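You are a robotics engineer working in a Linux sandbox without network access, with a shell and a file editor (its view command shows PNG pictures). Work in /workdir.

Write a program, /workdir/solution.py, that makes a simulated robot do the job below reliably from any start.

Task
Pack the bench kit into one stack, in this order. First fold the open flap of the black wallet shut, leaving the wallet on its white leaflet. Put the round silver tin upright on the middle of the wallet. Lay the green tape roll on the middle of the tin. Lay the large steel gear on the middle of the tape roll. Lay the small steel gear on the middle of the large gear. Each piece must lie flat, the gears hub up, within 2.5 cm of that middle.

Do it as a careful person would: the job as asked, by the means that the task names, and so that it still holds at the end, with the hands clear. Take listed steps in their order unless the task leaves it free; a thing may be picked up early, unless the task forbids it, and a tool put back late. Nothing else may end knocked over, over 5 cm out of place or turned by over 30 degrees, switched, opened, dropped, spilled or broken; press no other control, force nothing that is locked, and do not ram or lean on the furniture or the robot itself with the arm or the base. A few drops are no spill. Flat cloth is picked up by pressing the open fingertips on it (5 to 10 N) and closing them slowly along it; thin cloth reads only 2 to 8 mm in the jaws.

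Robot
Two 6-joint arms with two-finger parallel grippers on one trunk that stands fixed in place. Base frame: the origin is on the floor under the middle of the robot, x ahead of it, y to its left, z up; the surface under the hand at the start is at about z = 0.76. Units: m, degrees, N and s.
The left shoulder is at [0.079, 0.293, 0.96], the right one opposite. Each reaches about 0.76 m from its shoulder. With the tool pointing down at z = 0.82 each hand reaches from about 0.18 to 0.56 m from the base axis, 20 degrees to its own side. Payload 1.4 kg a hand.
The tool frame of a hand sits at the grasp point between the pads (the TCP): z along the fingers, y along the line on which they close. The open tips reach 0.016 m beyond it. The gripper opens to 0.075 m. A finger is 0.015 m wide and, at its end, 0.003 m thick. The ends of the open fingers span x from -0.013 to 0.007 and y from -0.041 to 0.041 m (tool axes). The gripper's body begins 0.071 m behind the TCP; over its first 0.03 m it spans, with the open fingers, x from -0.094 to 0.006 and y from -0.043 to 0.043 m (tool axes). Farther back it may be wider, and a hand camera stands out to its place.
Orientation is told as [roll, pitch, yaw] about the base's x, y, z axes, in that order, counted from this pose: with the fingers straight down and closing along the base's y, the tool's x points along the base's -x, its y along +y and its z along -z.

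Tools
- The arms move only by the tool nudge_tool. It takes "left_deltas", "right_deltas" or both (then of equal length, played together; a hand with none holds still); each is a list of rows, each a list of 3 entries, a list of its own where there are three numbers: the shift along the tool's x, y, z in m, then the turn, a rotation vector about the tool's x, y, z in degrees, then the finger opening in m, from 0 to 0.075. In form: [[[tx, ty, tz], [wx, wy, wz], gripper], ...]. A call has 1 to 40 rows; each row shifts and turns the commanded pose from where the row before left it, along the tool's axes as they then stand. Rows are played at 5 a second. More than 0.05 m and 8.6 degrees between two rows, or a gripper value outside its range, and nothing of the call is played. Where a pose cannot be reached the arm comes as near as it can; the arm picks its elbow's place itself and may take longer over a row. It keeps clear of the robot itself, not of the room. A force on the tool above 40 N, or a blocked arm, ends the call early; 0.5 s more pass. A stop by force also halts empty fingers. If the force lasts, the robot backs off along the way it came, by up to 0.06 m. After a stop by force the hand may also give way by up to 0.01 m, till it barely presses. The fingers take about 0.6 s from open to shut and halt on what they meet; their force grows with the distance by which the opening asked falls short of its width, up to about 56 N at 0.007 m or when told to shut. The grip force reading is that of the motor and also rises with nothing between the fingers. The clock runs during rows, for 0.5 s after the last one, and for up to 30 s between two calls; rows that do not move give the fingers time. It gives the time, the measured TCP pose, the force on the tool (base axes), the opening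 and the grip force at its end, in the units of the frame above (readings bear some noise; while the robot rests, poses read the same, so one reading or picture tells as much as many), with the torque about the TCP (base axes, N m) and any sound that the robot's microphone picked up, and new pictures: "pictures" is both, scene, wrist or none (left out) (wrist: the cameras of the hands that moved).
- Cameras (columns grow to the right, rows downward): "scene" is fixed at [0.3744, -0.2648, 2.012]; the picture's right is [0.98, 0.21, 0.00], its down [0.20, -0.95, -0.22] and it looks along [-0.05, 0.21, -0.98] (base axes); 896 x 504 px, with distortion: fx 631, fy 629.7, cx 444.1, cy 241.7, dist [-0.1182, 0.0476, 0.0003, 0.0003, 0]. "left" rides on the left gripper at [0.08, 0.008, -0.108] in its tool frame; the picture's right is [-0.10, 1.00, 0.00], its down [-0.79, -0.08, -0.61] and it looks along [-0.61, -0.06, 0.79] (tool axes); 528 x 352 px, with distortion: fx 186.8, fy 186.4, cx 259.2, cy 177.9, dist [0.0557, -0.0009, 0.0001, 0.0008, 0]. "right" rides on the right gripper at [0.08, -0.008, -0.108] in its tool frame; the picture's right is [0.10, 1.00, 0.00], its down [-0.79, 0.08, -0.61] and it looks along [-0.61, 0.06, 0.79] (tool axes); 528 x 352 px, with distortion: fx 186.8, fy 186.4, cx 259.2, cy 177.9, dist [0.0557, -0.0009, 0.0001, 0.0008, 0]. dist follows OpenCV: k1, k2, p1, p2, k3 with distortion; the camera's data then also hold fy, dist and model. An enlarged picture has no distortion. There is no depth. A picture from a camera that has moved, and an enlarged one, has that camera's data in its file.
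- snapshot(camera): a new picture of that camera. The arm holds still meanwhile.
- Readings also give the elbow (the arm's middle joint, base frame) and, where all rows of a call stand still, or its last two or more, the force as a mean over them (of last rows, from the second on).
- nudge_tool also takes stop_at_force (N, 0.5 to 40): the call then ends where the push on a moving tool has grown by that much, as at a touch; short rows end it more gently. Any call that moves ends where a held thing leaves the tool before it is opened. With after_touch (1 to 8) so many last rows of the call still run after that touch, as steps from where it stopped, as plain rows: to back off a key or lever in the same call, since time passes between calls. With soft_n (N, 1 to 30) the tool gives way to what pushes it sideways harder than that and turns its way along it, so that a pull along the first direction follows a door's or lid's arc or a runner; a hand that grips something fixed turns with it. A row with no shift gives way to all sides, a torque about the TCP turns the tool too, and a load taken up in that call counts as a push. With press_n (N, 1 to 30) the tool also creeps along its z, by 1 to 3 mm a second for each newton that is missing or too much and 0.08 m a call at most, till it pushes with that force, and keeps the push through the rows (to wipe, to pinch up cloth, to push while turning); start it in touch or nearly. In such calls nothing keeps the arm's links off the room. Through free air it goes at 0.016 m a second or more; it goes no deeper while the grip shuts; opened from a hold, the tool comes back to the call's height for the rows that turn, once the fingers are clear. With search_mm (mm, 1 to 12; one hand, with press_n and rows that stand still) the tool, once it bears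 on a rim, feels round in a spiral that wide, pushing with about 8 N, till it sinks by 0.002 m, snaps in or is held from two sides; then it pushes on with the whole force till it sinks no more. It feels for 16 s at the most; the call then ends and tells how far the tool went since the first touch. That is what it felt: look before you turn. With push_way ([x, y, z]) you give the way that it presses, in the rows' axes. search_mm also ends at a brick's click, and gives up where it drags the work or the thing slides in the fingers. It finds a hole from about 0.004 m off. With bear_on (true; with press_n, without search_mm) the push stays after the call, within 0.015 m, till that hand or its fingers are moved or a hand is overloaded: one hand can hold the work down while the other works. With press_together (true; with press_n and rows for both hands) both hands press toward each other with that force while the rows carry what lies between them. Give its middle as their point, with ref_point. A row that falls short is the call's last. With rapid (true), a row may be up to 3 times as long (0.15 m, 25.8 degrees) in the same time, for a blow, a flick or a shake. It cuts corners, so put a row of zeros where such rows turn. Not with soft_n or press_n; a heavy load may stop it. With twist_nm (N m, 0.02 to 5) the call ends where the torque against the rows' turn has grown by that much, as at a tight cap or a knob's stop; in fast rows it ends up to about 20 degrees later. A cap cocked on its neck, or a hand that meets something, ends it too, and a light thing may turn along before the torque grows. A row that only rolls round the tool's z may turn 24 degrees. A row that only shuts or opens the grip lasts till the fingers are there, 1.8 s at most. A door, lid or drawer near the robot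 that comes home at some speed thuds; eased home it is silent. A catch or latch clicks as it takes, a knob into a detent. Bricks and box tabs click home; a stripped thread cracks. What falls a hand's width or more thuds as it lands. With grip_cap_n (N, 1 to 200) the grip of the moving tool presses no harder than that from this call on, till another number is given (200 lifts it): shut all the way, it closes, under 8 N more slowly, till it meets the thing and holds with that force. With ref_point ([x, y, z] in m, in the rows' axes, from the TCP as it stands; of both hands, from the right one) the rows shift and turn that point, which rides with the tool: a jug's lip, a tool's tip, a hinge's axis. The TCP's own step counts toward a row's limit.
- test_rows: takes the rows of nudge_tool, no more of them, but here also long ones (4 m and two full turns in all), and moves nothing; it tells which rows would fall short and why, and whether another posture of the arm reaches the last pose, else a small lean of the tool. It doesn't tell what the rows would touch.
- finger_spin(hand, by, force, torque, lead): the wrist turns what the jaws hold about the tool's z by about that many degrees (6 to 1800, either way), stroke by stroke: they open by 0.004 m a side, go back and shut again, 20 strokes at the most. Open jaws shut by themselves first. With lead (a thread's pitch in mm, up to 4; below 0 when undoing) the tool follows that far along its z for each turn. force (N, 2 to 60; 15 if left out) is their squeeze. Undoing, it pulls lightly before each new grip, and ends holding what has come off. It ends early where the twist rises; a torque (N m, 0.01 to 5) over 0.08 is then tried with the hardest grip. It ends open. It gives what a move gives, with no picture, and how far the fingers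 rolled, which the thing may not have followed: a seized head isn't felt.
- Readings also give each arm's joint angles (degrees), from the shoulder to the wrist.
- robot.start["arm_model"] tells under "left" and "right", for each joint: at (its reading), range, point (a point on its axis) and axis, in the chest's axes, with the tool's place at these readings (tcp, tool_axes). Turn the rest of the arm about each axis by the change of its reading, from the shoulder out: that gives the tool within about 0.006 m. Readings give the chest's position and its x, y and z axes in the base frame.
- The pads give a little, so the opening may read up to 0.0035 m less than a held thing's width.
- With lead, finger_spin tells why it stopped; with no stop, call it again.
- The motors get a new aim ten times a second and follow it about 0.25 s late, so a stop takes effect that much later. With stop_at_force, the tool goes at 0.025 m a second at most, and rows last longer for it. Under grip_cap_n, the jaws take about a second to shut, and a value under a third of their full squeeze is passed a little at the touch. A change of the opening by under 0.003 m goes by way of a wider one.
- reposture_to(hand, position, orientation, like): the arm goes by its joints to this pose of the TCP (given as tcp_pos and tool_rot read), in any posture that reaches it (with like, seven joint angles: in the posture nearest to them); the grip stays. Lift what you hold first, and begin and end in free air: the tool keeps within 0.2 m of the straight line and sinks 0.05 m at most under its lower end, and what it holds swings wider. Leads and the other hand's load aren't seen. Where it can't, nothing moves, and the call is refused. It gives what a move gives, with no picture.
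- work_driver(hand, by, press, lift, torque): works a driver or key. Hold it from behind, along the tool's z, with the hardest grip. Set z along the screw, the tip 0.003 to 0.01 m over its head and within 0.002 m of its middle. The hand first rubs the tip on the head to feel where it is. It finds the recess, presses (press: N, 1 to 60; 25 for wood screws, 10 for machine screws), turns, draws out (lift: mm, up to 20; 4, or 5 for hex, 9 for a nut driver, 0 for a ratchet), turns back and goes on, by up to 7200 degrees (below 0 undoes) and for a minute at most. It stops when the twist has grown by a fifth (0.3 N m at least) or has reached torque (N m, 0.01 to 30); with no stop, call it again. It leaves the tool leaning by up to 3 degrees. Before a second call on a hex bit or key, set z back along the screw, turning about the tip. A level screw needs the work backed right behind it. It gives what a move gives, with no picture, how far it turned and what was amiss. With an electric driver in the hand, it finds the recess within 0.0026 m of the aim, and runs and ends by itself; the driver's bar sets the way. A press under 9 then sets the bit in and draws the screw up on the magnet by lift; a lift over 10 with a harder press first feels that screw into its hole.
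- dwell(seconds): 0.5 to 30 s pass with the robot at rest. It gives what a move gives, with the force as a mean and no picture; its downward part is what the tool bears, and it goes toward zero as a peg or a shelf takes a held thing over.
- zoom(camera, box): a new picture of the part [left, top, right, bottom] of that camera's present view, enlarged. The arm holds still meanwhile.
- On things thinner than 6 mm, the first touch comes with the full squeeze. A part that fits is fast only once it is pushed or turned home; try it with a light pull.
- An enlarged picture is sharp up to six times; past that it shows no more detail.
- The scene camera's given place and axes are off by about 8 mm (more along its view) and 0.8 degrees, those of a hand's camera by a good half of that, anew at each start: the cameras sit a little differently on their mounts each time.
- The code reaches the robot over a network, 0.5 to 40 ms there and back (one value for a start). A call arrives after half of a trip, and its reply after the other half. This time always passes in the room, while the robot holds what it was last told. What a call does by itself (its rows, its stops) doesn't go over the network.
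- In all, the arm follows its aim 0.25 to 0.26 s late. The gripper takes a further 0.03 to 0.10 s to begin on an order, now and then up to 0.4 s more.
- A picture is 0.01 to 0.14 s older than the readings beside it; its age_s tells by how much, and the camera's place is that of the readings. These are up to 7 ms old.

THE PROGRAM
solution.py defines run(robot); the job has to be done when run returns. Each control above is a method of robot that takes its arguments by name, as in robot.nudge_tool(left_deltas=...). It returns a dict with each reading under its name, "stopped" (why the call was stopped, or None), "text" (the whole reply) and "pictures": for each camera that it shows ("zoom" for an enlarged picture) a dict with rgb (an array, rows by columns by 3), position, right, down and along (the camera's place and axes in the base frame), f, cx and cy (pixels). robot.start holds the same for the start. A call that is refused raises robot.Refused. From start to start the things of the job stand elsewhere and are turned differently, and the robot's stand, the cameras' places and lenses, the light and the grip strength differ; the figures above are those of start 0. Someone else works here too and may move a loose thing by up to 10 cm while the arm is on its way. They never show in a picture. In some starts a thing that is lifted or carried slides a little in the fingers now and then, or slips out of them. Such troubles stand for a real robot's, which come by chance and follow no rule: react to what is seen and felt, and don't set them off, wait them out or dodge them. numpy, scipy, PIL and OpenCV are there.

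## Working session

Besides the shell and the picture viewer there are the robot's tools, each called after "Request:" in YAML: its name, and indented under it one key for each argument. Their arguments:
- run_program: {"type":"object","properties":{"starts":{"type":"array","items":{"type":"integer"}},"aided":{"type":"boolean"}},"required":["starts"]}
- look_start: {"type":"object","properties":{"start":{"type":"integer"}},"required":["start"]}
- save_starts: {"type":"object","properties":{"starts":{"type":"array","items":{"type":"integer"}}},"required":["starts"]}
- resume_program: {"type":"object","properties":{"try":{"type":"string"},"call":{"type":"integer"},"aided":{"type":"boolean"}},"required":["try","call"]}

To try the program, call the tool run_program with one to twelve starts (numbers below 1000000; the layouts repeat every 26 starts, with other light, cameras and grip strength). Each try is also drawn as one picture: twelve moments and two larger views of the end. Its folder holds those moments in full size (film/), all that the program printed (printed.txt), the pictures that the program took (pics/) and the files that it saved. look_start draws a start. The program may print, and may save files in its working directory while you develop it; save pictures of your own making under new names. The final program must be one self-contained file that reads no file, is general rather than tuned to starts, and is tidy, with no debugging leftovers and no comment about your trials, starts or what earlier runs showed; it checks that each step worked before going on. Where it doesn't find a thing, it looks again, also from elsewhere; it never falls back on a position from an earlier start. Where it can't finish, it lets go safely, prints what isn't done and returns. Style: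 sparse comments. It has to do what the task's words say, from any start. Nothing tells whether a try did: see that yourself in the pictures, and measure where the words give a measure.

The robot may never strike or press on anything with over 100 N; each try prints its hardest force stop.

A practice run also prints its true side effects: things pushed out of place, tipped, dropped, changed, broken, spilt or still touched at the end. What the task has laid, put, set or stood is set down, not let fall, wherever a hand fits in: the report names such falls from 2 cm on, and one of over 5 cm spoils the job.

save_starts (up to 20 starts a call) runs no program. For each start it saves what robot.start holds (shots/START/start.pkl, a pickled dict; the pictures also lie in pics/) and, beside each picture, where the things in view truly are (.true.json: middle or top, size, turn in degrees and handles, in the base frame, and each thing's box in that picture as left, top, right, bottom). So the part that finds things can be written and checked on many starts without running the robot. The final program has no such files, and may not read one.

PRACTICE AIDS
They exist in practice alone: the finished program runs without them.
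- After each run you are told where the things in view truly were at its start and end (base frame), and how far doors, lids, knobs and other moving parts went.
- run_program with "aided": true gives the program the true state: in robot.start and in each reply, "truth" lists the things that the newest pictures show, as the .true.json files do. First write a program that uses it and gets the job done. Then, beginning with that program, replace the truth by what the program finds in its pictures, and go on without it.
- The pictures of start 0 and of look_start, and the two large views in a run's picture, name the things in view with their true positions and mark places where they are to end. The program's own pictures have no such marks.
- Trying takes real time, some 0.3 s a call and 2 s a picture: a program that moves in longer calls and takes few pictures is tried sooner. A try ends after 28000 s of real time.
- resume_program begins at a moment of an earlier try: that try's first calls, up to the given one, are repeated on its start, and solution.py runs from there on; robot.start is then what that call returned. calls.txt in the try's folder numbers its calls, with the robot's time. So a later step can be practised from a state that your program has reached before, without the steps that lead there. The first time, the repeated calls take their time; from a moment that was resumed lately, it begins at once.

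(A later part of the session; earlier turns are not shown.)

View /workdir/m.png

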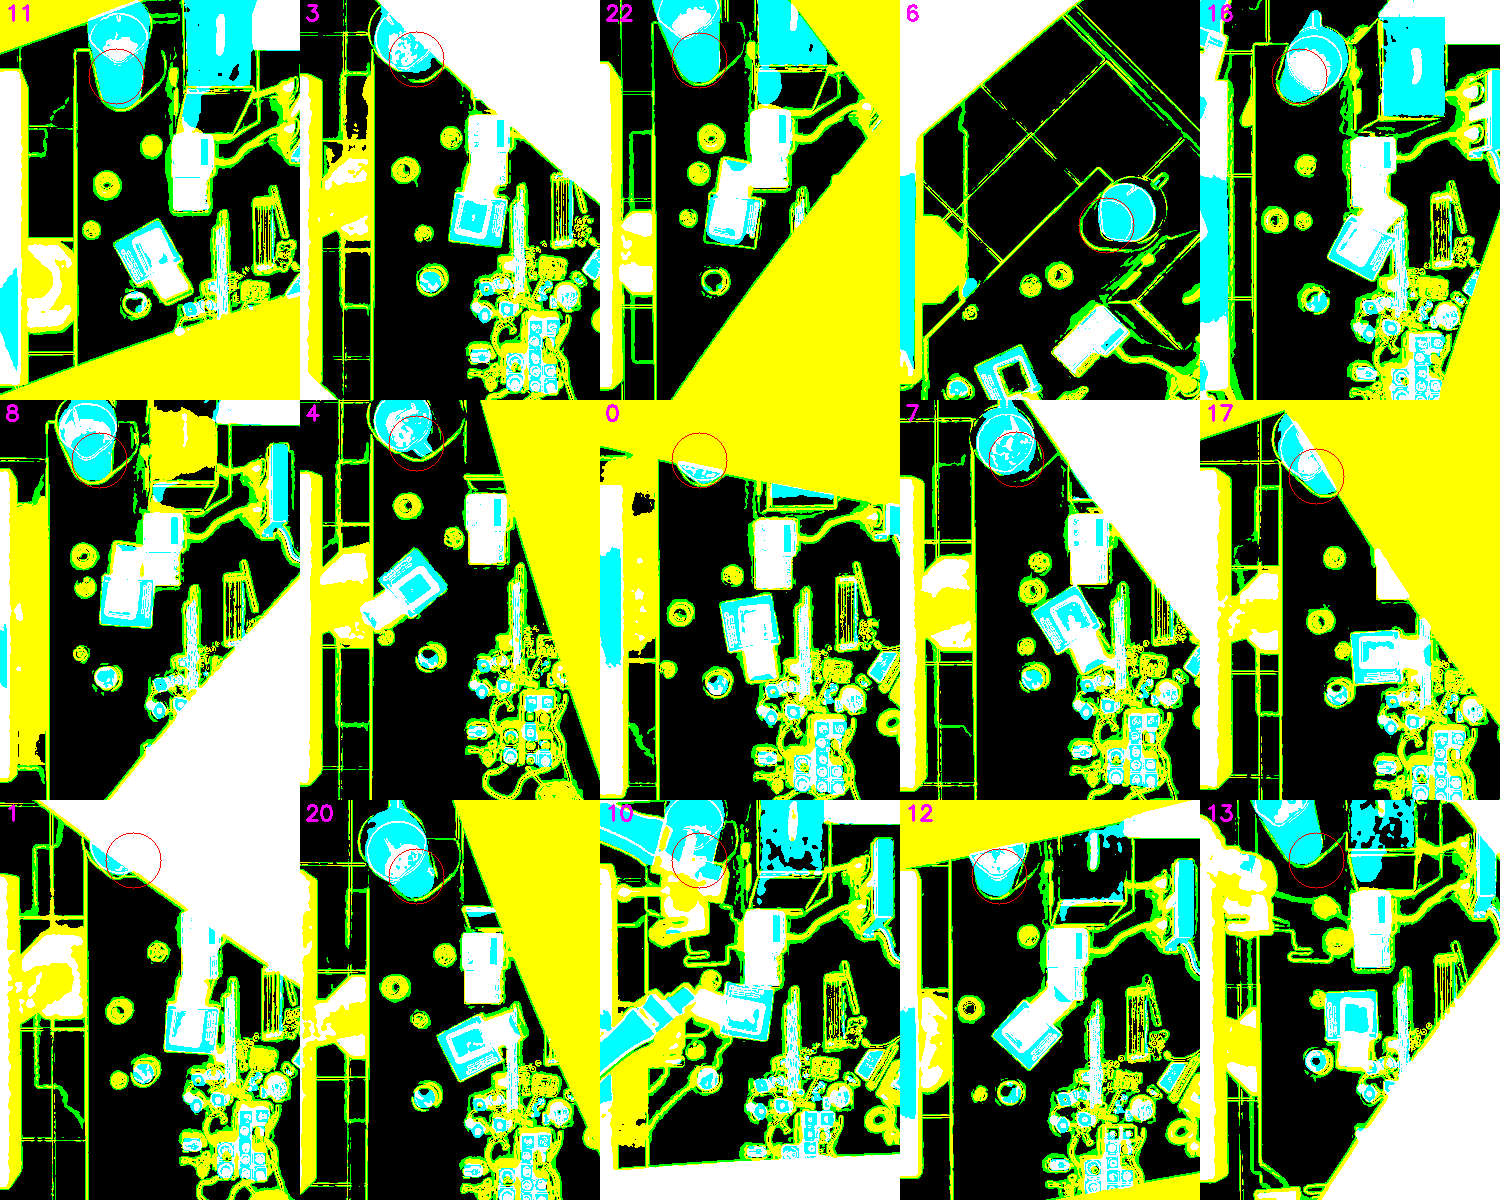

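```bash
cd /workdir && ls && wc -l vis.py arm.py wal.py srch.py fold.py eyes.py task.py dbg.py
```

```text
__pycache__
a.txt
arm.py
b.txt
bench.pkl
dbg.py
dev.py
dev_solution.py
eyes.py
fits.pkl
fold.py
last.sh
lib0.py
m.png
m1.png
m2.png
mont.py
old
pics
plot.py
runs
shots
solution.py
srch.py
start0
summ.py
t_b2.py
t_bath.py
t_bench.py
t_body.py
t_brute.py
t_c.py
t_chroma.py
t_crop.py
t_ctl.py
t_dim.py
t_fing.py
t_fing2.py
t_fit.py
t_gnd.py
t_gnd2.py
t_hand.py
t_lag.py
t_lag2.py
t_lag3.py
t_lag4.py
t_lag5.py
t_lag6.py
t_marg.py
t_marg2.py
t_mk.py
t_neg.py
t_plan.py
t_q.py
t_reach.py
t_refit.py
t_refit2.py
t_scale.py
t_small.py
t_small2.py
t_srch.py
t_stk.py
t_tab.py
t_tall.py
t_trk.py
t_view.py
t_wal.py
t_wal2.py
t_wal3.py
task.py
vis.py
wal.py
  381 vis.py
  353 arm.py
  161 wal.py
   49 srch.py
  179 fold.py
  242 eyes.py
  378 task.py
   23 dbg.py
 1766 total
```

```bash
cd /workdir && cat arm.py && cat dbg.py && cat dev_solution.py
```

```text
from vis import *

DOWN = np.diag([-1.0, 1.0, -1.0])
OPEN = 0.075
CLEAR = TABLE + 0.235
PARK = np.radians([-70, 5, 92, 62, 90, 0])
STICK = np.radians([0.2, 0, 0.34, 0.2, 0.22, 0.18])
CREEP = 0.1


class Failed(Exception):
    """A step did not work out."""


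def tool_axes(heading, tilt, spin=0.0):
    """Fingers pointing down, leaned by tilt toward the heading, then spun about themselves (degrees)."""
    return Rotation.from_euler("ZYZ", [heading, -tilt, spin], degrees=True).as_matrix() @ DOWN


def moved(pose, by):
    return Pose(pose.pos + by, pose.axes)


def cross(a, b):
    return np.array([a[1] * b[2] - a[2] * b[1], a[2] * b[0] - a[0] * b[2], a[0] * b[1] - a[1] * b[0]])


def angle_about(axis, a, b):
    return np.arctan2(axis @ cross(a, b), a @ b - (a @ axis) * (b @ axis))


def finger_points(side, width, step=0.004):
    points = []
    for z in np.arange(0.016, -0.067, -step):
        thick = np.interp(z, [-0.054, -0.014, 0.016], [0.026, 0.006, 0.0025])
        back = np.interp(z, [-0.052, -0.039, -0.012, 0.016], [-0.095, -0.06, -0.03, -0.004])
        for x in np.linspace(0.0065, back, 2 + int((0.0065 - back) / (2 * step))):
            points += [[x, side * (width / 2 + t), z] for t in (0, thick)]
    return np.array(points)


def box_points(low, high, step=0.025):
    grid = [np.linspace(a, b, 2 + int((b - a) / step)) for a, b in zip(low, high)]
    return np.stack(np.meshgrid(*grid), -1).reshape(-1, 3)


BODY = np.vstack([box_points([-0.095, -0.043, -0.086], [0.006, 0.043, -0.066]),
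                  box_points([-0.074, -0.029, -0.21], [-0.016, 0.029, -0.1], 0.03),
                  box_points([-0.01, 0, -0.125], [0.06, 0, -0.125])[::4],
                  box_points([0.071, -0.022, -0.138], [0.101, 0.022, -0.108], 0.05)])


def hand_points(width):
    return np.vstack([finger_points(-1, width, 0.008), finger_points(1, width, 0.008), BODY])


HULL = hand_points(OPEN)


class Chain:
    """Kinematics of an arm with a swivel, three parallel joints and a wrist of two crossing ones."""

    def __init__(self, start, side):
        model = start["arm_model"][side]
        chest = Pose(start["chest position"], np.array(start["chest axes"]).T)
        used = [i for i, axis in enumerate(model["axis"]) if np.linalg.norm(axis) > 0.5]
        self.zero = np.radians(model["at"])[used]
        self.low, self.high = np.radians(model["range"])[used].T
        points = chest.apply(np.array(model["point"])[used])
        axes = unit(np.array(model["axis"])[used] @ chest.axes.T)
        axes[1:4] = pitch = unit(axes[1] - axes[0] * (axes[0] @ axes[1]))
        axes[4] = unit(axes[4] - pitch * (pitch @ axes[4]))
        axes[5] = unit(axes[5] - axes[4] * (axes[4] @ axes[5]))
        points[4:] = points[5] + axes[5] * (axes[5] @ (points[4] - points[5]))
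        self.points, self.axes = points - np.outer((points - points[0]) @ pitch, pitch), axes
        tool = chest @ Pose(model["tcp"], np.array(model["tool_axes"]).T)
        self.tool = Pose(tool.pos, Rotation.from_matrix(tool.axes).as_matrix())

    def links(self, q):
        frames = [Pose([0, 0, 0])]
        for axis, point, angle in zip(self.axes, self.points, q - self.zero):
            spin = turn(axis * angle)
            frames.append(frames[-1] @ Pose(point - spin @ point, spin))
        return frames[1:]

    def forward(self, q):
        return self.links(q)[-1] @ self.tool

    def forearm(self, pose):
        """Points along the underside of the forearm and wrist."""
        frames = self.links(self.solve(pose)[0])
        elbow, cuff, wrist = (frames[i].apply(self.points[i]) for i in (2, 3, 4))
        line = np.vstack([np.linspace(elbow, cuff, 14), np.linspace(cuff, wrist, 5)]) - 0.03 * UP
        return np.vstack([line + side * frames[0].axes @ self.axes[1] for side in (-0.03, 0, 0.03)])

    def solve(self, pose):
        """Joint angles for a pose, and the room left there (degrees to a limit, or mm of reach)."""
        foot, shoulder, elbow, cuff, wrist, _ = self.points
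        swivel, pitch, _, _, yaw, roll = self.axes
        goal = pose.apply(self.tool.local(wrist)) - foot
        first = angle_about(swivel, wrist - foot, goal)
        back = turn(-first * swivel)
        rest = back @ pose.axes @ self.tool.axes.T
        total = angle_about(pitch, cross(pitch, roll), cross(pitch, rest @ roll))
        rest = turn(-total * pitch) @ rest
        fifth = angle_about(yaw, roll, rest @ roll)
        sixth = angle_about(roll, yaw, turn(-fifth * yaw) @ rest @ yaw)
        span = back @ goal + foot + turn(total * pitch) @ (cuff - wrist) - shoulder
        upper, lower = elbow - shoulder, cuff - elbow
        a, b, c = (np.sqrt(v @ v) for v in (upper, lower, span))
        bend = angle_about(pitch, upper, lower)
        third = np.sign(bend) * np.arccos(np.clip((c * c - a * a - b * b) / (2 * a * b), -1, 0.998)) - bend
        second = angle_about(pitch, upper + turn(third * pitch) @ lower, span)
        q = self.zero + [first, second, third, total - second - third, fifth, sixth]
        q = (q + np.pi) % (2 * np.pi) - np.pi
        return q, min(np.degrees(np.minimum(q - self.low, self.high - q).min()), 700 * (a + b - c))

    def margin(self, *poses):
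        return min(self.solve(pose)[1] for pose in poses)

    def sticking(self, q):
        """How far each joint's aim has to lead before it slips; for the shoulder that grows with the reach."""
        wrist = self.forward(q).apply(self.tool.local(self.points[4]))
        return STICK + [0, 0.035 * np.hypot(*(wrist - self.points[1])[:2]), 0, 0, 0, 0]


class Arm:
    def __init__(self, robot, side):
        self.robot, self.side = robot, side
        self.chain = Chain(robot.start, side)
        self.read(robot.start)
        self.aim, self.bias, self.axes, self.opening = self.q.copy(), np.zeros(3), self.pose.axes, OPEN
        self.mount, self.camera, self.lens = Pose([0, 0, 0]), None, None

    def read(self, reply):
        side = self.side
        axes = Rotation.from_euler("xyz", reply[side + "_tool_rot"], degrees=True).as_matrix() @ DOWN
        self.pose = Pose(reply[side + "_tcp_pos"], axes)
        self.q = self.chain.solve(self.pose)[0]
        self.width, self.joints = reply[side + "_gripper_width"], reply[side + "_joint angles"]
        self.force = np.array(reply[side + "_force"])  #D

    @property
    def here(self):
        """The tool's measured place, with the attitude that it was last given."""
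        return Pose(self.pose.pos, self.axes)

    def heading(self, point):
        way = point - self.chain.points[0]
        return np.degrees(np.arctan2(way[1], way[0]))

    def rows(self, path):
        poses = [self.chain.forward(q) for q in (self.aim, *path)]
        steps = [a.inverse() @ b for a, b in zip(poses, poses[1:])]
        rows = [[step.pos.tolist(), np.degrees(turn_of(step.axes)).tolist(), float(self.opening)] for step in steps]
        return {self.side + "_deltas": rows}

    def play(self, path, **options):
        """Send one row for each set of joint angles."""
        path = np.clip(path, self.chain.low + 0.02, self.chain.high - 0.02)
        for first in range(0, len(path), 40):
            part = path[first:first + 40]
            try:
                reply = self.robot.nudge_tool(**self.rows(part), **options)
            except self.robot.Refused as error:
                raise Failed(f"the {self.side} arm refused a move: {error}") from error
            self.read(reply)
            self.aim = part[-1]
            odd = [l for l in reply["text"].splitlines() if not l.startswith(("left_", "right_", "time", "chest")) and "allow a turn" not in l]  #D
            if odd: print("         TEXT", *odd)  #D
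            behind_aim = np.linalg.norm(self.chain.forward(self.aim).pos - self.pose.pos)
            if reply["stopped"] or "out of reach" in reply["text"] or behind_aim > 0.05:
                print("STOP", reply["time"], self.width)  #D
                self.aim, self.axes = self.q.copy(), self.pose.axes
                raise Failed(f"the {self.side} arm did not get through ({reply['stopped'] or 'held back'})")

    def reaches(self, *poses):
        """Whether the arm can travel to the first pose and on through the others without meeting the robot."""
        goals = [self.chain.solve(pose)[0] for pose in poses]
        with suppress(self.robot.Refused):
            return "fall short" not in self.robot.test_rows(**self.rows(self.way_to(goals[0]) + goals[1:]))["text"]
        return True

    def between(self, goals, step=0.04):
        """Joint angles in short enough steps from the present aim through the goals."""
        path, q = [], self.aim
        for goal in goals:
            poses = [self.chain.forward(q + (goal - q) * t) for t in np.linspace(0, 1, 5)]
            moves = [a.inverse() @ b for a, b in zip(poses, poses[1:])]
            size = max(max(np.linalg.norm(m.pos) / step, np.linalg.norm(turn_of(m.axes)) / 0.13) for m in moves)
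            count = max(1, int(np.ceil(4 * size)))
            path += [q + (goal - q) * (i + 1) / count for i in range(count)]
            q = goal
        return path

    def move(self, *poses, step=0.02, free=True, firm=False):
        """Straight lines through the poses, with the aim ahead by what the joints' friction takes up.

        What a free move misses by is made up for in the following ones. In a firm move, a joint
        that already trails by more than its friction explains keeps that lead.
        """
        path, last, before = [], self.pose, self.q
        offset = self.chain.solve(moved(last, self.bias))[0] - before
        most = self.chain.sticking(before) + 0.02 * firm
        lead = np.clip(self.aim - before - offset, -most, most)
        kept = lead * firm
        for pose in poses:
            spin = turn_of(pose.axes @ last.axes.T)
            count = int(np.ceil(max(np.linalg.norm(pose.pos - last.pos) / step, np.linalg.norm(spin) / 0.1, 1)))
            for t in np.arange(1, count + 1) / count:
                stop = Pose(last.pos + t * (pose.pos - last.pos), turn(t * spin) @ last.axes)
                q, room = self.chain.solve(stop)
                if room < -4:
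                    raise Failed(f"out of the {self.side} arm's reach")
                most = self.chain.sticking(q)
                ahead = np.clip(lead + (1 / CREEP - 1) * (q - before), np.minimum(-most, kept), np.maximum(most, kept))
                if abs(ahead - lead)[1] > 0.006:
                    path.append(before + offset + ahead)
                offset = self.chain.solve(moved(stop, self.bias))[0] - q
                path.append(q + offset + ahead)
                before, lead = q, ahead
            last = pose
        self.play(self.between(path))
        self.axes = self.axes if firm else last.axes
        if free:
            self.bias = np.clip(self.bias + 0.35 * np.clip(last.pos - self.pose.pos, -0.006, 0.006), -0.008, 0.008)
        print("         nudge" if firm else "         move", np.round((self.pose.pos - last.pos) * 1e3, 1), np.round(self.bias * 1e3, 1), "" if free else "c", "lag", np.round(np.degrees(self.aim - self.q)[:4], 2), "lead", np.round(np.degrees(lead)[:4], 2), "room %.0f" % room)  #D

    def shift(self, by, **options):
        self.move(moved(self.here, by), **options)

    def nudge(self, pos, free=True):
        """A short, slow correction that leaves the attitude as it is."""
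        self.move(Pose(pos, self.pose.axes), step=0.0045, free=free, firm=True)

    def settle(self, pos, level=0.001, height=0.002, tries=3):
        """Go to a place, correcting until the soft joints have brought the tool there."""
        for _ in range(tries):
            miss = pos - self.pose.pos
            if np.hypot(*miss[:2]) < level and abs(miss[2]) < height:
                break
            self.nudge(pos)

    def follow(self, pose):
        """One short, slow step that may push something light."""
        self.move(pose, step=0.007, free=False)
        if np.linalg.norm(pose.pos - self.pose.pos) > 0.016:
            raise Failed(f"something is in the way of the {self.side} hand")

    def lower(self, pos, beyond=0.0):
        """Sink to a place and that far beyond it; True if something stalls the tool on the way."""
        short = 0.0
        trace = []  #D
        for _ in range(20):
            height = self.pose.pos[2]
            gap = height - pos[2]
            if gap + beyond < 0.0015:
                break
            sink = min(gap - 0.008, 0.02) if gap > 0.013 else min(gap + beyond, max(gap, 0.005))
            if short > 0.003:
                sink = min(sink, 0.004)
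                self.press(sink)
            else:
                self.nudge(np.r_[pos[:2], height - sink], free=gap > 0.013)
            sunk = height - self.pose.pos[2]
            short = max(short + sink - sunk, 0) if sunk < 0.7 * sink else 0.0
            trace.append("%.1f(%.1f)" % ((self.pose.pos[2] - pos[2]) * 1e3, (sink - sunk) * 1e3))  #D
            if short > 0.009 and sunk < 0.4 * sink:
                print("      stall", *trace, np.round((self.pose.pos - pos)[:2] * 1e3, 1))  #D
                return True
        print("      lower", *trace, np.round((self.pose.pos - pos)[:2] * 1e3, 1))  #D
        return False

    def press(self, depth):
        """Sink the aim in the way that makes the blocked tool push straight down."""
        height = self.chain.forward(self.aim).pos[2]
        slope = np.array([self.chain.forward(self.aim + 1e-4 * e).pos[2] - height for e in np.eye(6)]) / 1e-4
        self.play([self.aim - depth * slope / (slope @ slope)])

    def grip(self, opening, **options):
        self.opening = float(np.clip(opening, 0, OPEN))
        self.play([self.aim] * 2, **options)

    def drawn_in(self, pose):
        """The pose, moved toward or away from the shoulder as far as the reach demands."""
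        inward = unit((self.chain.points[0] - pose.pos) * [1, 1, 0])
        poses = [moved(pose, back * inward) for back in (0, 0.01, 0.02, 0.04, 0.07, 0.1, -0.03, -0.06)]
        return max(poses, key=lambda p: min(self.chain.margin(p), 4))

    def raised(self, q):
        """The joint angles with the shoulder drawn back until the whole hand is clear of the bench's things."""
        while self.chain.forward(q).apply(HULL)[:, 2].min() < CLEAR and q[1] > self.chain.low[1] + 0.1:
            q = q - [0, 0.02, 0, 0, 0, 0]
        return q

    def back_off(self):
        """Lift the fingers off whatever they touch and draw them back along themselves."""
        if self.pose.pos[2] < TABLE + 0.14:
            lifted = self.drawn_in(moved(self.here, 0.025 * UP))
            with suppress(Failed):
                self.move(lifted, self.drawn_in(moved(lifted, -0.06 * lifted.axes[:, 2])), free=False)

    def way_to(self, q):
        """Rise, cross high above the bench, drawn in if the way round is long, and sink to joint angles."""
        wide = abs(q[0] - self.aim[0]) > 0.7
        stops = [self.raised(self.aim), *(np.r_[a[0], PARK[1:]] for a in (self.aim, q) if wide), self.raised(q)]
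        way = [self.raised(a + t * (b - a)) for a, b in zip(stops, stops[1:])
               for t in np.linspace(0, 1, 2 + int(np.abs(b - a).max() / 0.4))[1:]]
        return [stops[0], *way, q]

    def swing(self, q):
        self.play(self.between(self.way_to(q)))
        self.axes = self.chain.forward(q).axes

    @property
    def parked(self):
        return np.abs(self.q - PARK).max() < 0.1

    def park(self):
        if not self.parked:
            self.swing(PARK)

    def square(self):
        """Give the parking pose outright, since any stop shifts the robot's aim for both arms."""
        pose = self.chain.forward(PARK)
        angles = Rotation.from_matrix(pose.axes @ DOWN).as_euler("xyz", degrees=True)
        with suppress(self.robot.Refused):
            self.read(self.robot.reposture_to(hand=self.side, position=pose.pos.tolist(),
                                              orientation=angles.tolist(), like=list(self.joints)))
            self.aim, self.bias = PARK.copy(), np.zeros(3)

    def travel(self, pose):
        """Go to a pose from anywhere, the last of the way straight down."""
        if self.chain.margin(pose) < 0:
            raise Failed(f"out of the {self.side} arm's reach")
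        if self.parked:
            self.square()
        self.swing(self.chain.solve(self.drawn_in(moved(pose, 0.05 * UP)))[0])
        self.move(pose)

    def carry(self, pose):
        """Round the shoulder to a pose, all the way at its height or the present one, whichever is greater."""
        height = max(pose.pos[2], self.pose.pos[2])
        ends = [self.drawn_in(Pose([*p.pos[:2], height], p.axes)) for p in (self.here, pose)]
        first, last = (self.chain.solve(end)[0] for end in ends)
        count = 2 + int(np.linalg.norm(ends[1].pos - ends[0].pos) / 0.08)
        way = [self.chain.forward(q) for q in np.linspace(first, last, count)]
        self.move(*(Pose([*p.pos[:2], height], p.axes) for p in way), pose)

    def upright(self, points):
        """The least leaning attitude in which the tool comfortably reaches all points."""
        choices = [tool_axes(self.heading(points[0]), tilt) for tilt in range(15, 58, 3)]
        return max(choices, key=lambda axes: min(self.chain.margin(*(Pose(p, axes) for p in points)), 8))
import pickle, numpy as np, os
from PIL import Image
np.set_printoptions(suppress=True, linewidth=200)
COUNT=[0]; LAST={}
def log(*a):
    print(*[np.round(x, 3 if np.abs(x).max() < 1 else 1) if isinstance(x, (np.ndarray, float)) else x for x in a], flush=True)
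def record(kind, robot, view, guess, shape, seen, *more):
    from t_fit import draw
    from vis import Pose
    COUNT[0]+=1
    Image.fromarray(draw(view, shape, seen)).save(f"d{COUNT[0]:02d}_{kind}.jpg", quality=88)
    view.__dict__.pop('edges',None)
    b=view.blocker; view.blocker=b and (b[0].name,b[1])
    pickle.dump((kind,view,guess,getattr(shape,'name',None),seen,more), open(f"r{COUNT[0]:02d}_{kind}.pkl","wb"))
    view.blocker=b
def peek(eyes, spot, tag=''):
    COUNT[0]+=1
    Image.fromarray(eyes.zoom("scene", eyes.scene, spot, 0.15).rgb).save(f"d{COUNT[0]:02d}_peek{tag}.jpg", quality=88)
FAILS=[0]
def fail(error):
    log("FAILED",error); FAILS[0]+=1
    if FAILS[0]>=LIMIT[0]: raise KeyError('too many failures')
LIMIT=[3]
import sys; sys.path.insert(0,'/workdir')
import task, traceback
def run(robot):
    sys.stdout=open('log.txt','w')
    try: task.run(robot)
    except Exception: print(traceback.format_exc())
    sys.stdout.close(); sys.stdout=sys.__stdout__
```

```bash
cd /workdir && cat task.py
```

```text
from eyes import *

CORNER = np.array([0.0065, 0, 0.0155])
TIP_GAP = {TIN: 0.008, TAPE: 0.004, LARGE: 0.0012, SMALL: 0.0012}


def grip_pose(piece, foot, heading, tilt):
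    """The hand's pose for holding a piece that stands at foot."""
    axes = tool_axes(heading, tilt)
    pos = foot - axes @ [-0.002, 0, 0.008 if piece.teeth else 0.002]
    return Pose([*pos[:2], foot[2] + TIP_GAP[piece] - (axes @ CORNER)[2]], axes)


def forward_of(pose):
    return unit(np.cross(pose.axes[:, 1], UP))


def lookout(grip):
    """Where the hand's camera has a good view of what is to be gripped."""
    return moved(grip, 0.075 * UP - 0.02 * forward_of(grip))


def plan_grip(arms, piece, foot, seat, ground, failed):
    """The arm, heading and tilts for taking a piece from its foot to a seat without tipping it."""
    plans = []
    for arm, tilt in product(arms, range(6, 49, 3)):
        for extra in (0, 2, 4, 6, 9):
            end = grip_pose(piece, seat, arm.heading(seat), tilt + extra)
            far = arm.chain.margin(end, moved(end, 0.025 * UP))
            for heading in arm.heading(foot) + np.arange(-60, 61, 15) if far > 3 else ():
                start = grip_pose(piece, foot, heading, tilt)
                near = arm.chain.margin(start, moved(start, 0.04 * UP))
                if near > 3:
                    cloud = start.apply(HULL)
                    risk = ground.risk(np.vstack([cloud, cloud - 0.035 * forward_of(start)]) if piece is TIN else cloud)
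                    cost = (risk + 0.2 * abs(tilt - 24) + 0.05 * abs(heading - arm.heading(foot)) + 3 * extra
                            + 1.5 * max(0, 12 - min(near, far))
                            + 4 * sum(other is arm and abs(way - heading) < 20 for other, way in failed))
                    plans.append((cost, arm, heading, tilt, tilt + extra))
    blocked = set()
    for _, arm, heading, tilt, end_tilt in sorted(plans, key=lambda plan: plan[0]):
        if (arm, heading, tilt) not in blocked:
            grip = grip_pose(piece, foot - [0.015, 0, 0.003], heading, tilt)
            back = forward_of(grip) * (-0.035 if piece is TIN else 0)
            if arm.reaches(arm.drawn_in(lookout(grip)), arm.drawn_in(moved(grip, back)), arm.drawn_in(grip)):
                return arm, heading, tilt, end_tilt
            log("   blocked", arm.side, heading - arm.heading(foot), tilt)  #D
            blocked |= {(arm, heading, more) for more in range(tilt, 49)}
    raise Failed(f"no hand reaches both the {piece.name} and the stack")


class Folding:
    """Shuts the wallet: one hand pins its base while a finger of the other swings the flap over."""

    def __init__(self, eyes):
        self.eyes, self.arms = eyes, eyes.arms
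        self.home = None

    def run(self):
        angles, pressed, trouble = WIDE_OPEN, False, "it did not stay shut"
        for _ in range(9):
            try:
                wallet = self.eyes.find_wallet(angles)
                arm = min(self.arms, key=lambda arm: np.linalg.norm(wallet.pos - arm.chain.points[0]))
                sight = self.eyes.inspect_wallet(arm, angles)
                if sight.angle > 55:
                    lifter, stroke, sight, holder, until = self.prepare(arm, sight)
                    self.home, angles, pressed = self.home or wallet, ANY_ANGLE, False
                    self.swing(lifter, stroke, sight, holder, until)
                elif sight.angle > (10 if pressed else 4):
                    self.press(arm, sight)
                    pressed = True
                elif not self.restore(arm, sight):
                    return
            except Failed as error:
                fail(error)  #D
                trouble = error
                for arm in self.arms:
                    arm.back_off()
        raise Failed(f"folding the wallet did not work: {trouble}")

    def prepare(self, first, sight):
        """Pin the base and bring the lifting hand next to the flap."""
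        wallet, angle = self.eyes.wallet, sight.angle
        ground = Ground(self.eyes.scene, wallet.pos)
        for x, radius in ((-0.08, 0.075), (-0.04, 0.075), (0, 0.055), (-0.055 * np.cos(np.radians(angle)), 0.05)):
            ground.clear(wallet.apply(np.array([x, 0, 0])), radius)
        ground.plan.origin += (sight.pose.pos - wallet.pos)[:2]
        stroke, hold, until = plan_fold(self.arms, Pose([*sight.pose.pos[:2], wallet.pos[2]], wallet.axes), angle, ground)
        log(stroke.info, hold and hold.info, until)  #D
        lifter, angles = stroke.arm, [angle - 7, angle, angle + 7]
        other = self.arms[lifter is self.arms[0]]
        if hold:
            lifter.park()
            self.pin(other, (sight if first is other else self.eyes.inspect_wallet(other, angles)).at(hold))
        else:
            other.park()
        lifter.opening = OPEN
        lifter.travel(viewpoint(lifter, sight.at(stroke.entry(angle)[0]), sight.pose, angle, hold, ground))
        sight = self.eyes.see_wallet(lifter, sight.pose, angles, 0.045)
        if sight.score < 0.55:
            raise Failed("the flap is not where it was seen")
        return lifter, stroke, sight, hold and other, until

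    def pin(self, arm, pose, opening=0.0):
        arm.opening = opening
        arm.travel(moved(pose, 0.04 * UP))
        if not arm.lower(pose.pos, 0.015):
            raise Failed("the hand did not meet the wallet")
        arm.press(0.002)
        log("pinned", (arm.pose.pos - pose.pos) * 1e3, arm.force)  #D

    def swing(self, lifter, stroke, sight, holder, until):
        outside, under = (sight.at(pose) for pose in stroke.entry(sight.angle))
        lifter.move(moved(outside, 0.04 * UP), moved(outside, 0.012 * UP))
        lifter.lower(outside.pos)
        peek(self.eyes, self.eyes.wallet.pos, "outside")  #D
        for t in (0.3, 0.6, 0.85, 1):
            lifter.follow(moved(outside, t * (under.pos - outside.pos)))
        log("under", (lifter.pose.pos - under.pos) * 1e3, lifter.force)  #D
        peek(self.eyes, self.eyes.wallet.pos, "under")  #D
        for angle in np.arange(sight.angle, 24, -7):
            if holder and angle < until:
                peek(self.eyes, self.eyes.wallet.pos, "leave")  #D
                holder.back_off()
                holder.park()
                holder = None
            lifter.follow(sight.at(stroke.at(angle, np.interp(angle, [35, 70], [0.01, 0]))))
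        lifter.shift(0.03 * UP + 0.02 * sight.pose.axes[:, 0], free=False)

    def press(self, arm, sight):
        """Ease the half-shut flap home with the fingertips."""
        spots = [sight.pose.apply(flap_frame(a).apply(np.array([0.075, 0, THICK]))) for a in np.linspace(sight.angle, 0, 7)]
        axes = sight.skew.T @ arm.upright([spots[-1], spots[0] + 0.04 * UP])
        poses = [Pose(spot - 0.016 * axes[:, 2], axes) for spot in spots]
        arm.opening = 0.0
        arm.travel(moved(poses[0], 0.03 * UP))
        for pose in poses[:-1]:
            arm.follow(moved(pose, 0.006 * UP))
        arm.lower(poses[-1].pos, 0.015)
        log("pressed", (arm.pose.pos - poses[-1].pos) * 1e3, arm.force)  #D
        arm.shift(0.04 * UP)

    def restore(self, arm, sight):
        """Slide the shut wallet and its leaflet back if the folding has dragged them; False if it has not."""
        wallet, home = self.eyes.wallet, self.home or self.eyes.wallet
        back, spin = home.apply(MIDDLE) - wallet.apply(MIDDLE), turn_of(home.axes @ wallet.axes.T)
        log("dragged", back * 1e3, np.degrees(spin[2]))  #D
        self.home = None
        if np.linalg.norm(back) < 0.028 and abs(spin[2]) < 0.3 or np.linalg.norm(back) > 0.12:
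            return False
        middle = sight.pose.apply(MIDDLE)
        axes = turn(-spin / 2) @ sight.skew.T @ arm.upright([middle, middle + back, middle + 0.05 * UP])
        self.pin(arm, Pose(middle - 0.016 * axes[:, 2], axes), 0.04)
        arm.move(Pose(arm.pose.pos + back, turn(spin) @ arm.axes), step=0.004, free=False)
        arm.shift(0.04 * UP)
        return True


class Carry:
    """Takes one piece from where it stands to its seat on the stack."""

    def __init__(self, eyes, piece, foot, seat, failed):
        self.eyes, self.piece, self.foot, self.seat = eyes, piece, foot, seat
        ground = Ground(eyes.scene, foot)
        ground.clear(foot, piece.radius + 0.012)
        self.arm, self.heading, self.tilt, self.end_tilt = plan_grip(eyes.arms, piece, foot, seat, ground, failed)
        failed.append((self.arm, self.heading))
        log("PLAN", piece.name, self.arm.side, self.heading - self.arm.heading(foot), self.tilt, self.end_tilt)  #D
        self.held = self.taken = None

    def run(self):
        try:
            self.pick()
            self.place()
        except Failed:
            if self.taken:
                self.put_back()
            raise
        finally:
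            if self.taken:
                self.release()

    def grip_for(self, sight):
        lean = Pose(sight.pose.pos, turn(righting(UP, sight.pose.axes[:, 2])))
        return sight.command(lean @ grip_pose(self.piece, np.zeros(3), self.heading, self.tilt))

    def spot(self, guess, within):
        seen = self.eyes.see(self.arm, self.piece, guess, within)
        return seen and level_sight(self.arm, seen)

    def pick(self):
        arm, piece = self.arm, self.piece
        grip = grip_pose(piece, self.foot, self.heading, self.tilt)
        back = -forward_of(grip)
        arm.opening = OPEN
        arm.travel(arm.drawn_in(lookout(grip)))
        sight = self.spot(Pose(self.foot), 0.04)
        if not sight:
            raise Failed(f"the {piece.name} is not where it was seen")
        # The tin only just fits the jaws, so they come at it from behind.
        offset = 0.035 * back + 0.006 * UP if piece is TIN else (piece.height + 0.008) * UP
        ready = moved(self.grip_for(sight), offset)
        arm.move(arm.drawn_in(moved(ready, 0.035 * UP)), ready, step=0.015)
        arm.settle(ready.pos, 0.002, 0.004, 1)
        sight = self.spot(sight.expected(arm), 0.008)
        if not sight:
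            raise Failed(f"the {piece.name} has moved")
        grip = self.grip_for(sight)
        if piece is TIN:
            for way in (0.028, 0.018, 0.009, 0):
                arm.settle(grip.pos + way * back, 0.0009, 0.004, 2)
        else:
            arm.opening = min(OPEN, 2 * piece.radius + 0.018)
            arm.settle(np.r_[grip.pos[:2], arm.pose.pos[2]], 0.002, 0.01, 1)
            arm.lower(grip.pos)
        if arm.pose.pos[2] > grip.pos[2] + 0.0065:
            raise Failed(f"the fingers did not get down beside the {piece.name}")
        log("at grip", (arm.pose.pos - grip.pos) * 1e3, arm.force)  #D
        self.taken, self.held = arm.here, arm.pose.inverse() @ sight.expected(arm)
        self.held.pos[1] = 0
        arm.grip(0, grip_cap_n=35)
        log("gripped", arm.width * 1e3)  #D
        if arm.width > 2 * piece.radius + 0.002:
            arm.shift(0.003 * UP, free=False)
        self.check_grip()
        arm.shift(0.035 * UP, step=0.012)

    def check_grip(self):
        if abs(self.arm.width + 0.0015 - 2 * self.piece.radius) > 0.005:
            raise Failed(f"the {self.piece.name} is not properly in the fingers")

    def look(self, guess, within):
        """Measure the piece in the hand and sight the seat below it, if that shows, in one picture."""
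        arm, piece, eyes = self.arm, self.piece, self.eyes
        self.check_grip()
        below = None if piece is TIN else PIECES[PIECES.index(piece) - 1]
        top = Pose(below.height * UP if below else SEAT)
        under, hanging = guess @ top.inverse(), arm.pose @ self.held
        rim = circle(below.radius + within, 0, 0.02)[:, :3] if below else Wallet(0).slabs[0].apply(Wallet.rim[::9, :3])
        points = np.vstack([under.apply(rim), hanging.apply(circle(piece.radius, piece.face, 0.02)[:, :3])])
        view = eyes.hand_view(arm, points, 0.012 if below else 0.02)
        hanging = eyes.see(arm, piece, hanging, 0.006, view)
        if not hanging:
            raise Failed(f"the {piece.name} has slid too far in the fingers")
        self.held, view.blocker = arm.pose.inverse() @ hanging, (piece, hanging)
        if below:
            seen = eyes.see(arm, below, under, within, view)
            sight = seen and level_sight(arm, seen)
        else:
            sight = eyes.see_wallet(arm, under, [0], within, view)
        if not sight or not below and sight.score < 0.7:
            return None
        sight.pose = sight.pose @ top
        return sight

    def over(self, sight, gap, axes):
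        """Where the tool has to be, in that attitude, for the piece to hang that high over its seat."""
        return Pose(sight.pose.pos + gap * UP - sight.skew @ axes @ self.held.pos, axes)

    def approach(self):
        """Carry the piece to where the camera sees the seat past it."""
        arm, wallet = self.arm, self.eyes.wallet
        end = grip_pose(self.piece, self.seat, arm.heading(self.seat), self.end_tilt)
        # The leaflet curls over the hinge, so from that side only the wallet's far end can be sighted.
        curled = self.piece is TIN and wallet.axes[:, 0] @ forward_of(end) < -0.4
        for height in (0.11, 0.13) if curled else (0.05, 0.1):
            arm.carry(arm.drawn_in(moved(end, height * (UP - 0.03 * (self.end_tilt - 27) * forward_of(end)))))
            sight = self.look(Pose(self.seat, wallet.axes), 0.035)
            if sight:
                return sight, curled
        raise Failed("the stack is not where it was seen")

    def place(self):
        """Bring the piece to within a hair of its seat; pressing it on would drag the stack."""
        arm, piece, sight, curled = self.arm, self.piece, None, False
        most_aside, most_gap = {TIN: (0.006, 0.0045), SMALL: (0.0035, 0.0027)}.get(piece, (0.005, 0.0035))
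        for _ in range(12):
            if not sight:
                sight, curled = self.approach()
            tip = righting((arm.pose @ self.held).axes[:, 2], sight.expected(arm).axes[:, 2])
            miss = self.over(sight, 0, arm.pose.axes).pos - arm.pose.pos
            aside, level, gap = np.hypot(*miss[:2]), np.linalg.norm(tip) < 0.2, -miss[2]
            log("place", _, "miss", miss * 1e3, "tip", np.degrees(tip)[:2])  #D
            if level and gap < most_gap and aside < most_aside:
                return
            if level and most_gap < gap < 0.026 and aside < 0.007:
                seated = arm.pose.pos + miss
                for height in (0.008, 0.002) if gap > 0.012 else (0.002,):
                    arm.nudge(seated + height * UP)
                most_gap = min(most_gap + 0.0012, 0.009)
            else:
                self.line_up(sight, tip)
            fresh = self.look(sight.expected(arm), 0.008)
            if not curled:
                sight = fresh if fresh and np.linalg.norm(fresh.pose.pos - sight.pose.pos) < 0.01 else None
        raise Failed(f"the {piece.name} could not be lined up with the stack")

    def line_up(self, sight, tip):
        """Hang the piece a little over its seat, as level as the reach allows."""
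        arm = self.arm
        for share in (1, 0.8, 0.6, 0.4, 0.2, 0):
            axes = turn(share * tip) @ arm.pose.axes
            pose = self.over(sight, 0.017, axes)
            lowest = self.over(sight, 0, axes).apply(BODY)[:, 2].min()
            if arm.chain.margin(pose) > 2 and lowest > TABLE + 0.025:
                break
        if (1 - share) * np.linalg.norm(tip) > 0.18:
            raise Failed(f"the {self.piece.name} has turned too far in the fingers")
        rise = pose.pos[2] - arm.pose.pos[2]
        between = moved(arm.here, rise * UP) if rise > 0 else moved(pose, -rise / 2 * UP)
        arm.move(between, pose, step=0.01)

    def put_back(self):
        arm, taken = self.arm, self.taken
        arm.grip(0)
        if arm.width > 0.006 and np.linalg.norm(arm.pose.pos - taken.pos) > 0.01:
            arm.shift(0.02 * UP)
            arm.carry(moved(taken, 0.04 * UP))
            arm.lower(taken.pos)

    def release(self):
        arm, back = self.arm, -forward_of(self.arm.pose)
        if arm.width < 0.006:
            arm.back_off()
            return
        arm.grip(max(2 * self.piece.radius, arm.width) + 0.012)
        first = moved(arm.here, 0.006 * UP + 0.03 * back if self.piece is TIN else 0.02 * UP)
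        arm.move(first, step=0.006, free=False)
        arm.move(arm.drawn_in(moved(first, 0.035 * UP + 0.02 * back)))


class Job:
    def __init__(self, robot):
        self.arms = [Arm(robot, "left"), Arm(robot, "right")]
        self.eyes = Eyes(robot, self.arms)
        self.done = 0

    def run(self):
        self.eyes.park()
        for arm in self.arms:
            self.eyes.calibrate(arm)
        Folding(self.eyes).run()
        self.done = 1
        self.stack()

    def stack(self):
        laid, trouble, tried = 0, "it did not stay in place", {piece: [] for piece in PIECES}
        for _ in range(14):
            try:
                laid, seat, stray = self.eyes.count_stacked(laid)
                self.done = 1 + laid
                if laid == len(PIECES):
                    return
                piece = PIECES[laid]
                foot = self.eyes.find(piece) if stray is None else stray
                Carry(self.eyes, piece, foot, seat, tried[piece]).run()
                laid += 1
            except Failed as error:
                fail(error)  #D
                trouble = error
                for arm in self.arms:
                    arm.back_off()
        raise Failed(trouble)


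def run(robot):
    job = Job(robot)
    try:
        job.run()
        print("The wallet is shut and all four pieces are stacked on it.")
    except Failed as error:
        steps = ["folding the wallet"] + [f"stacking the {piece.name}" for piece in PIECES]
        print(f"Not done: {', '.join(steps[job.done:])} ({error}).")
        for arm in job.arms:
            with suppress(Failed):
                arm.back_off()
                arm.park()
```

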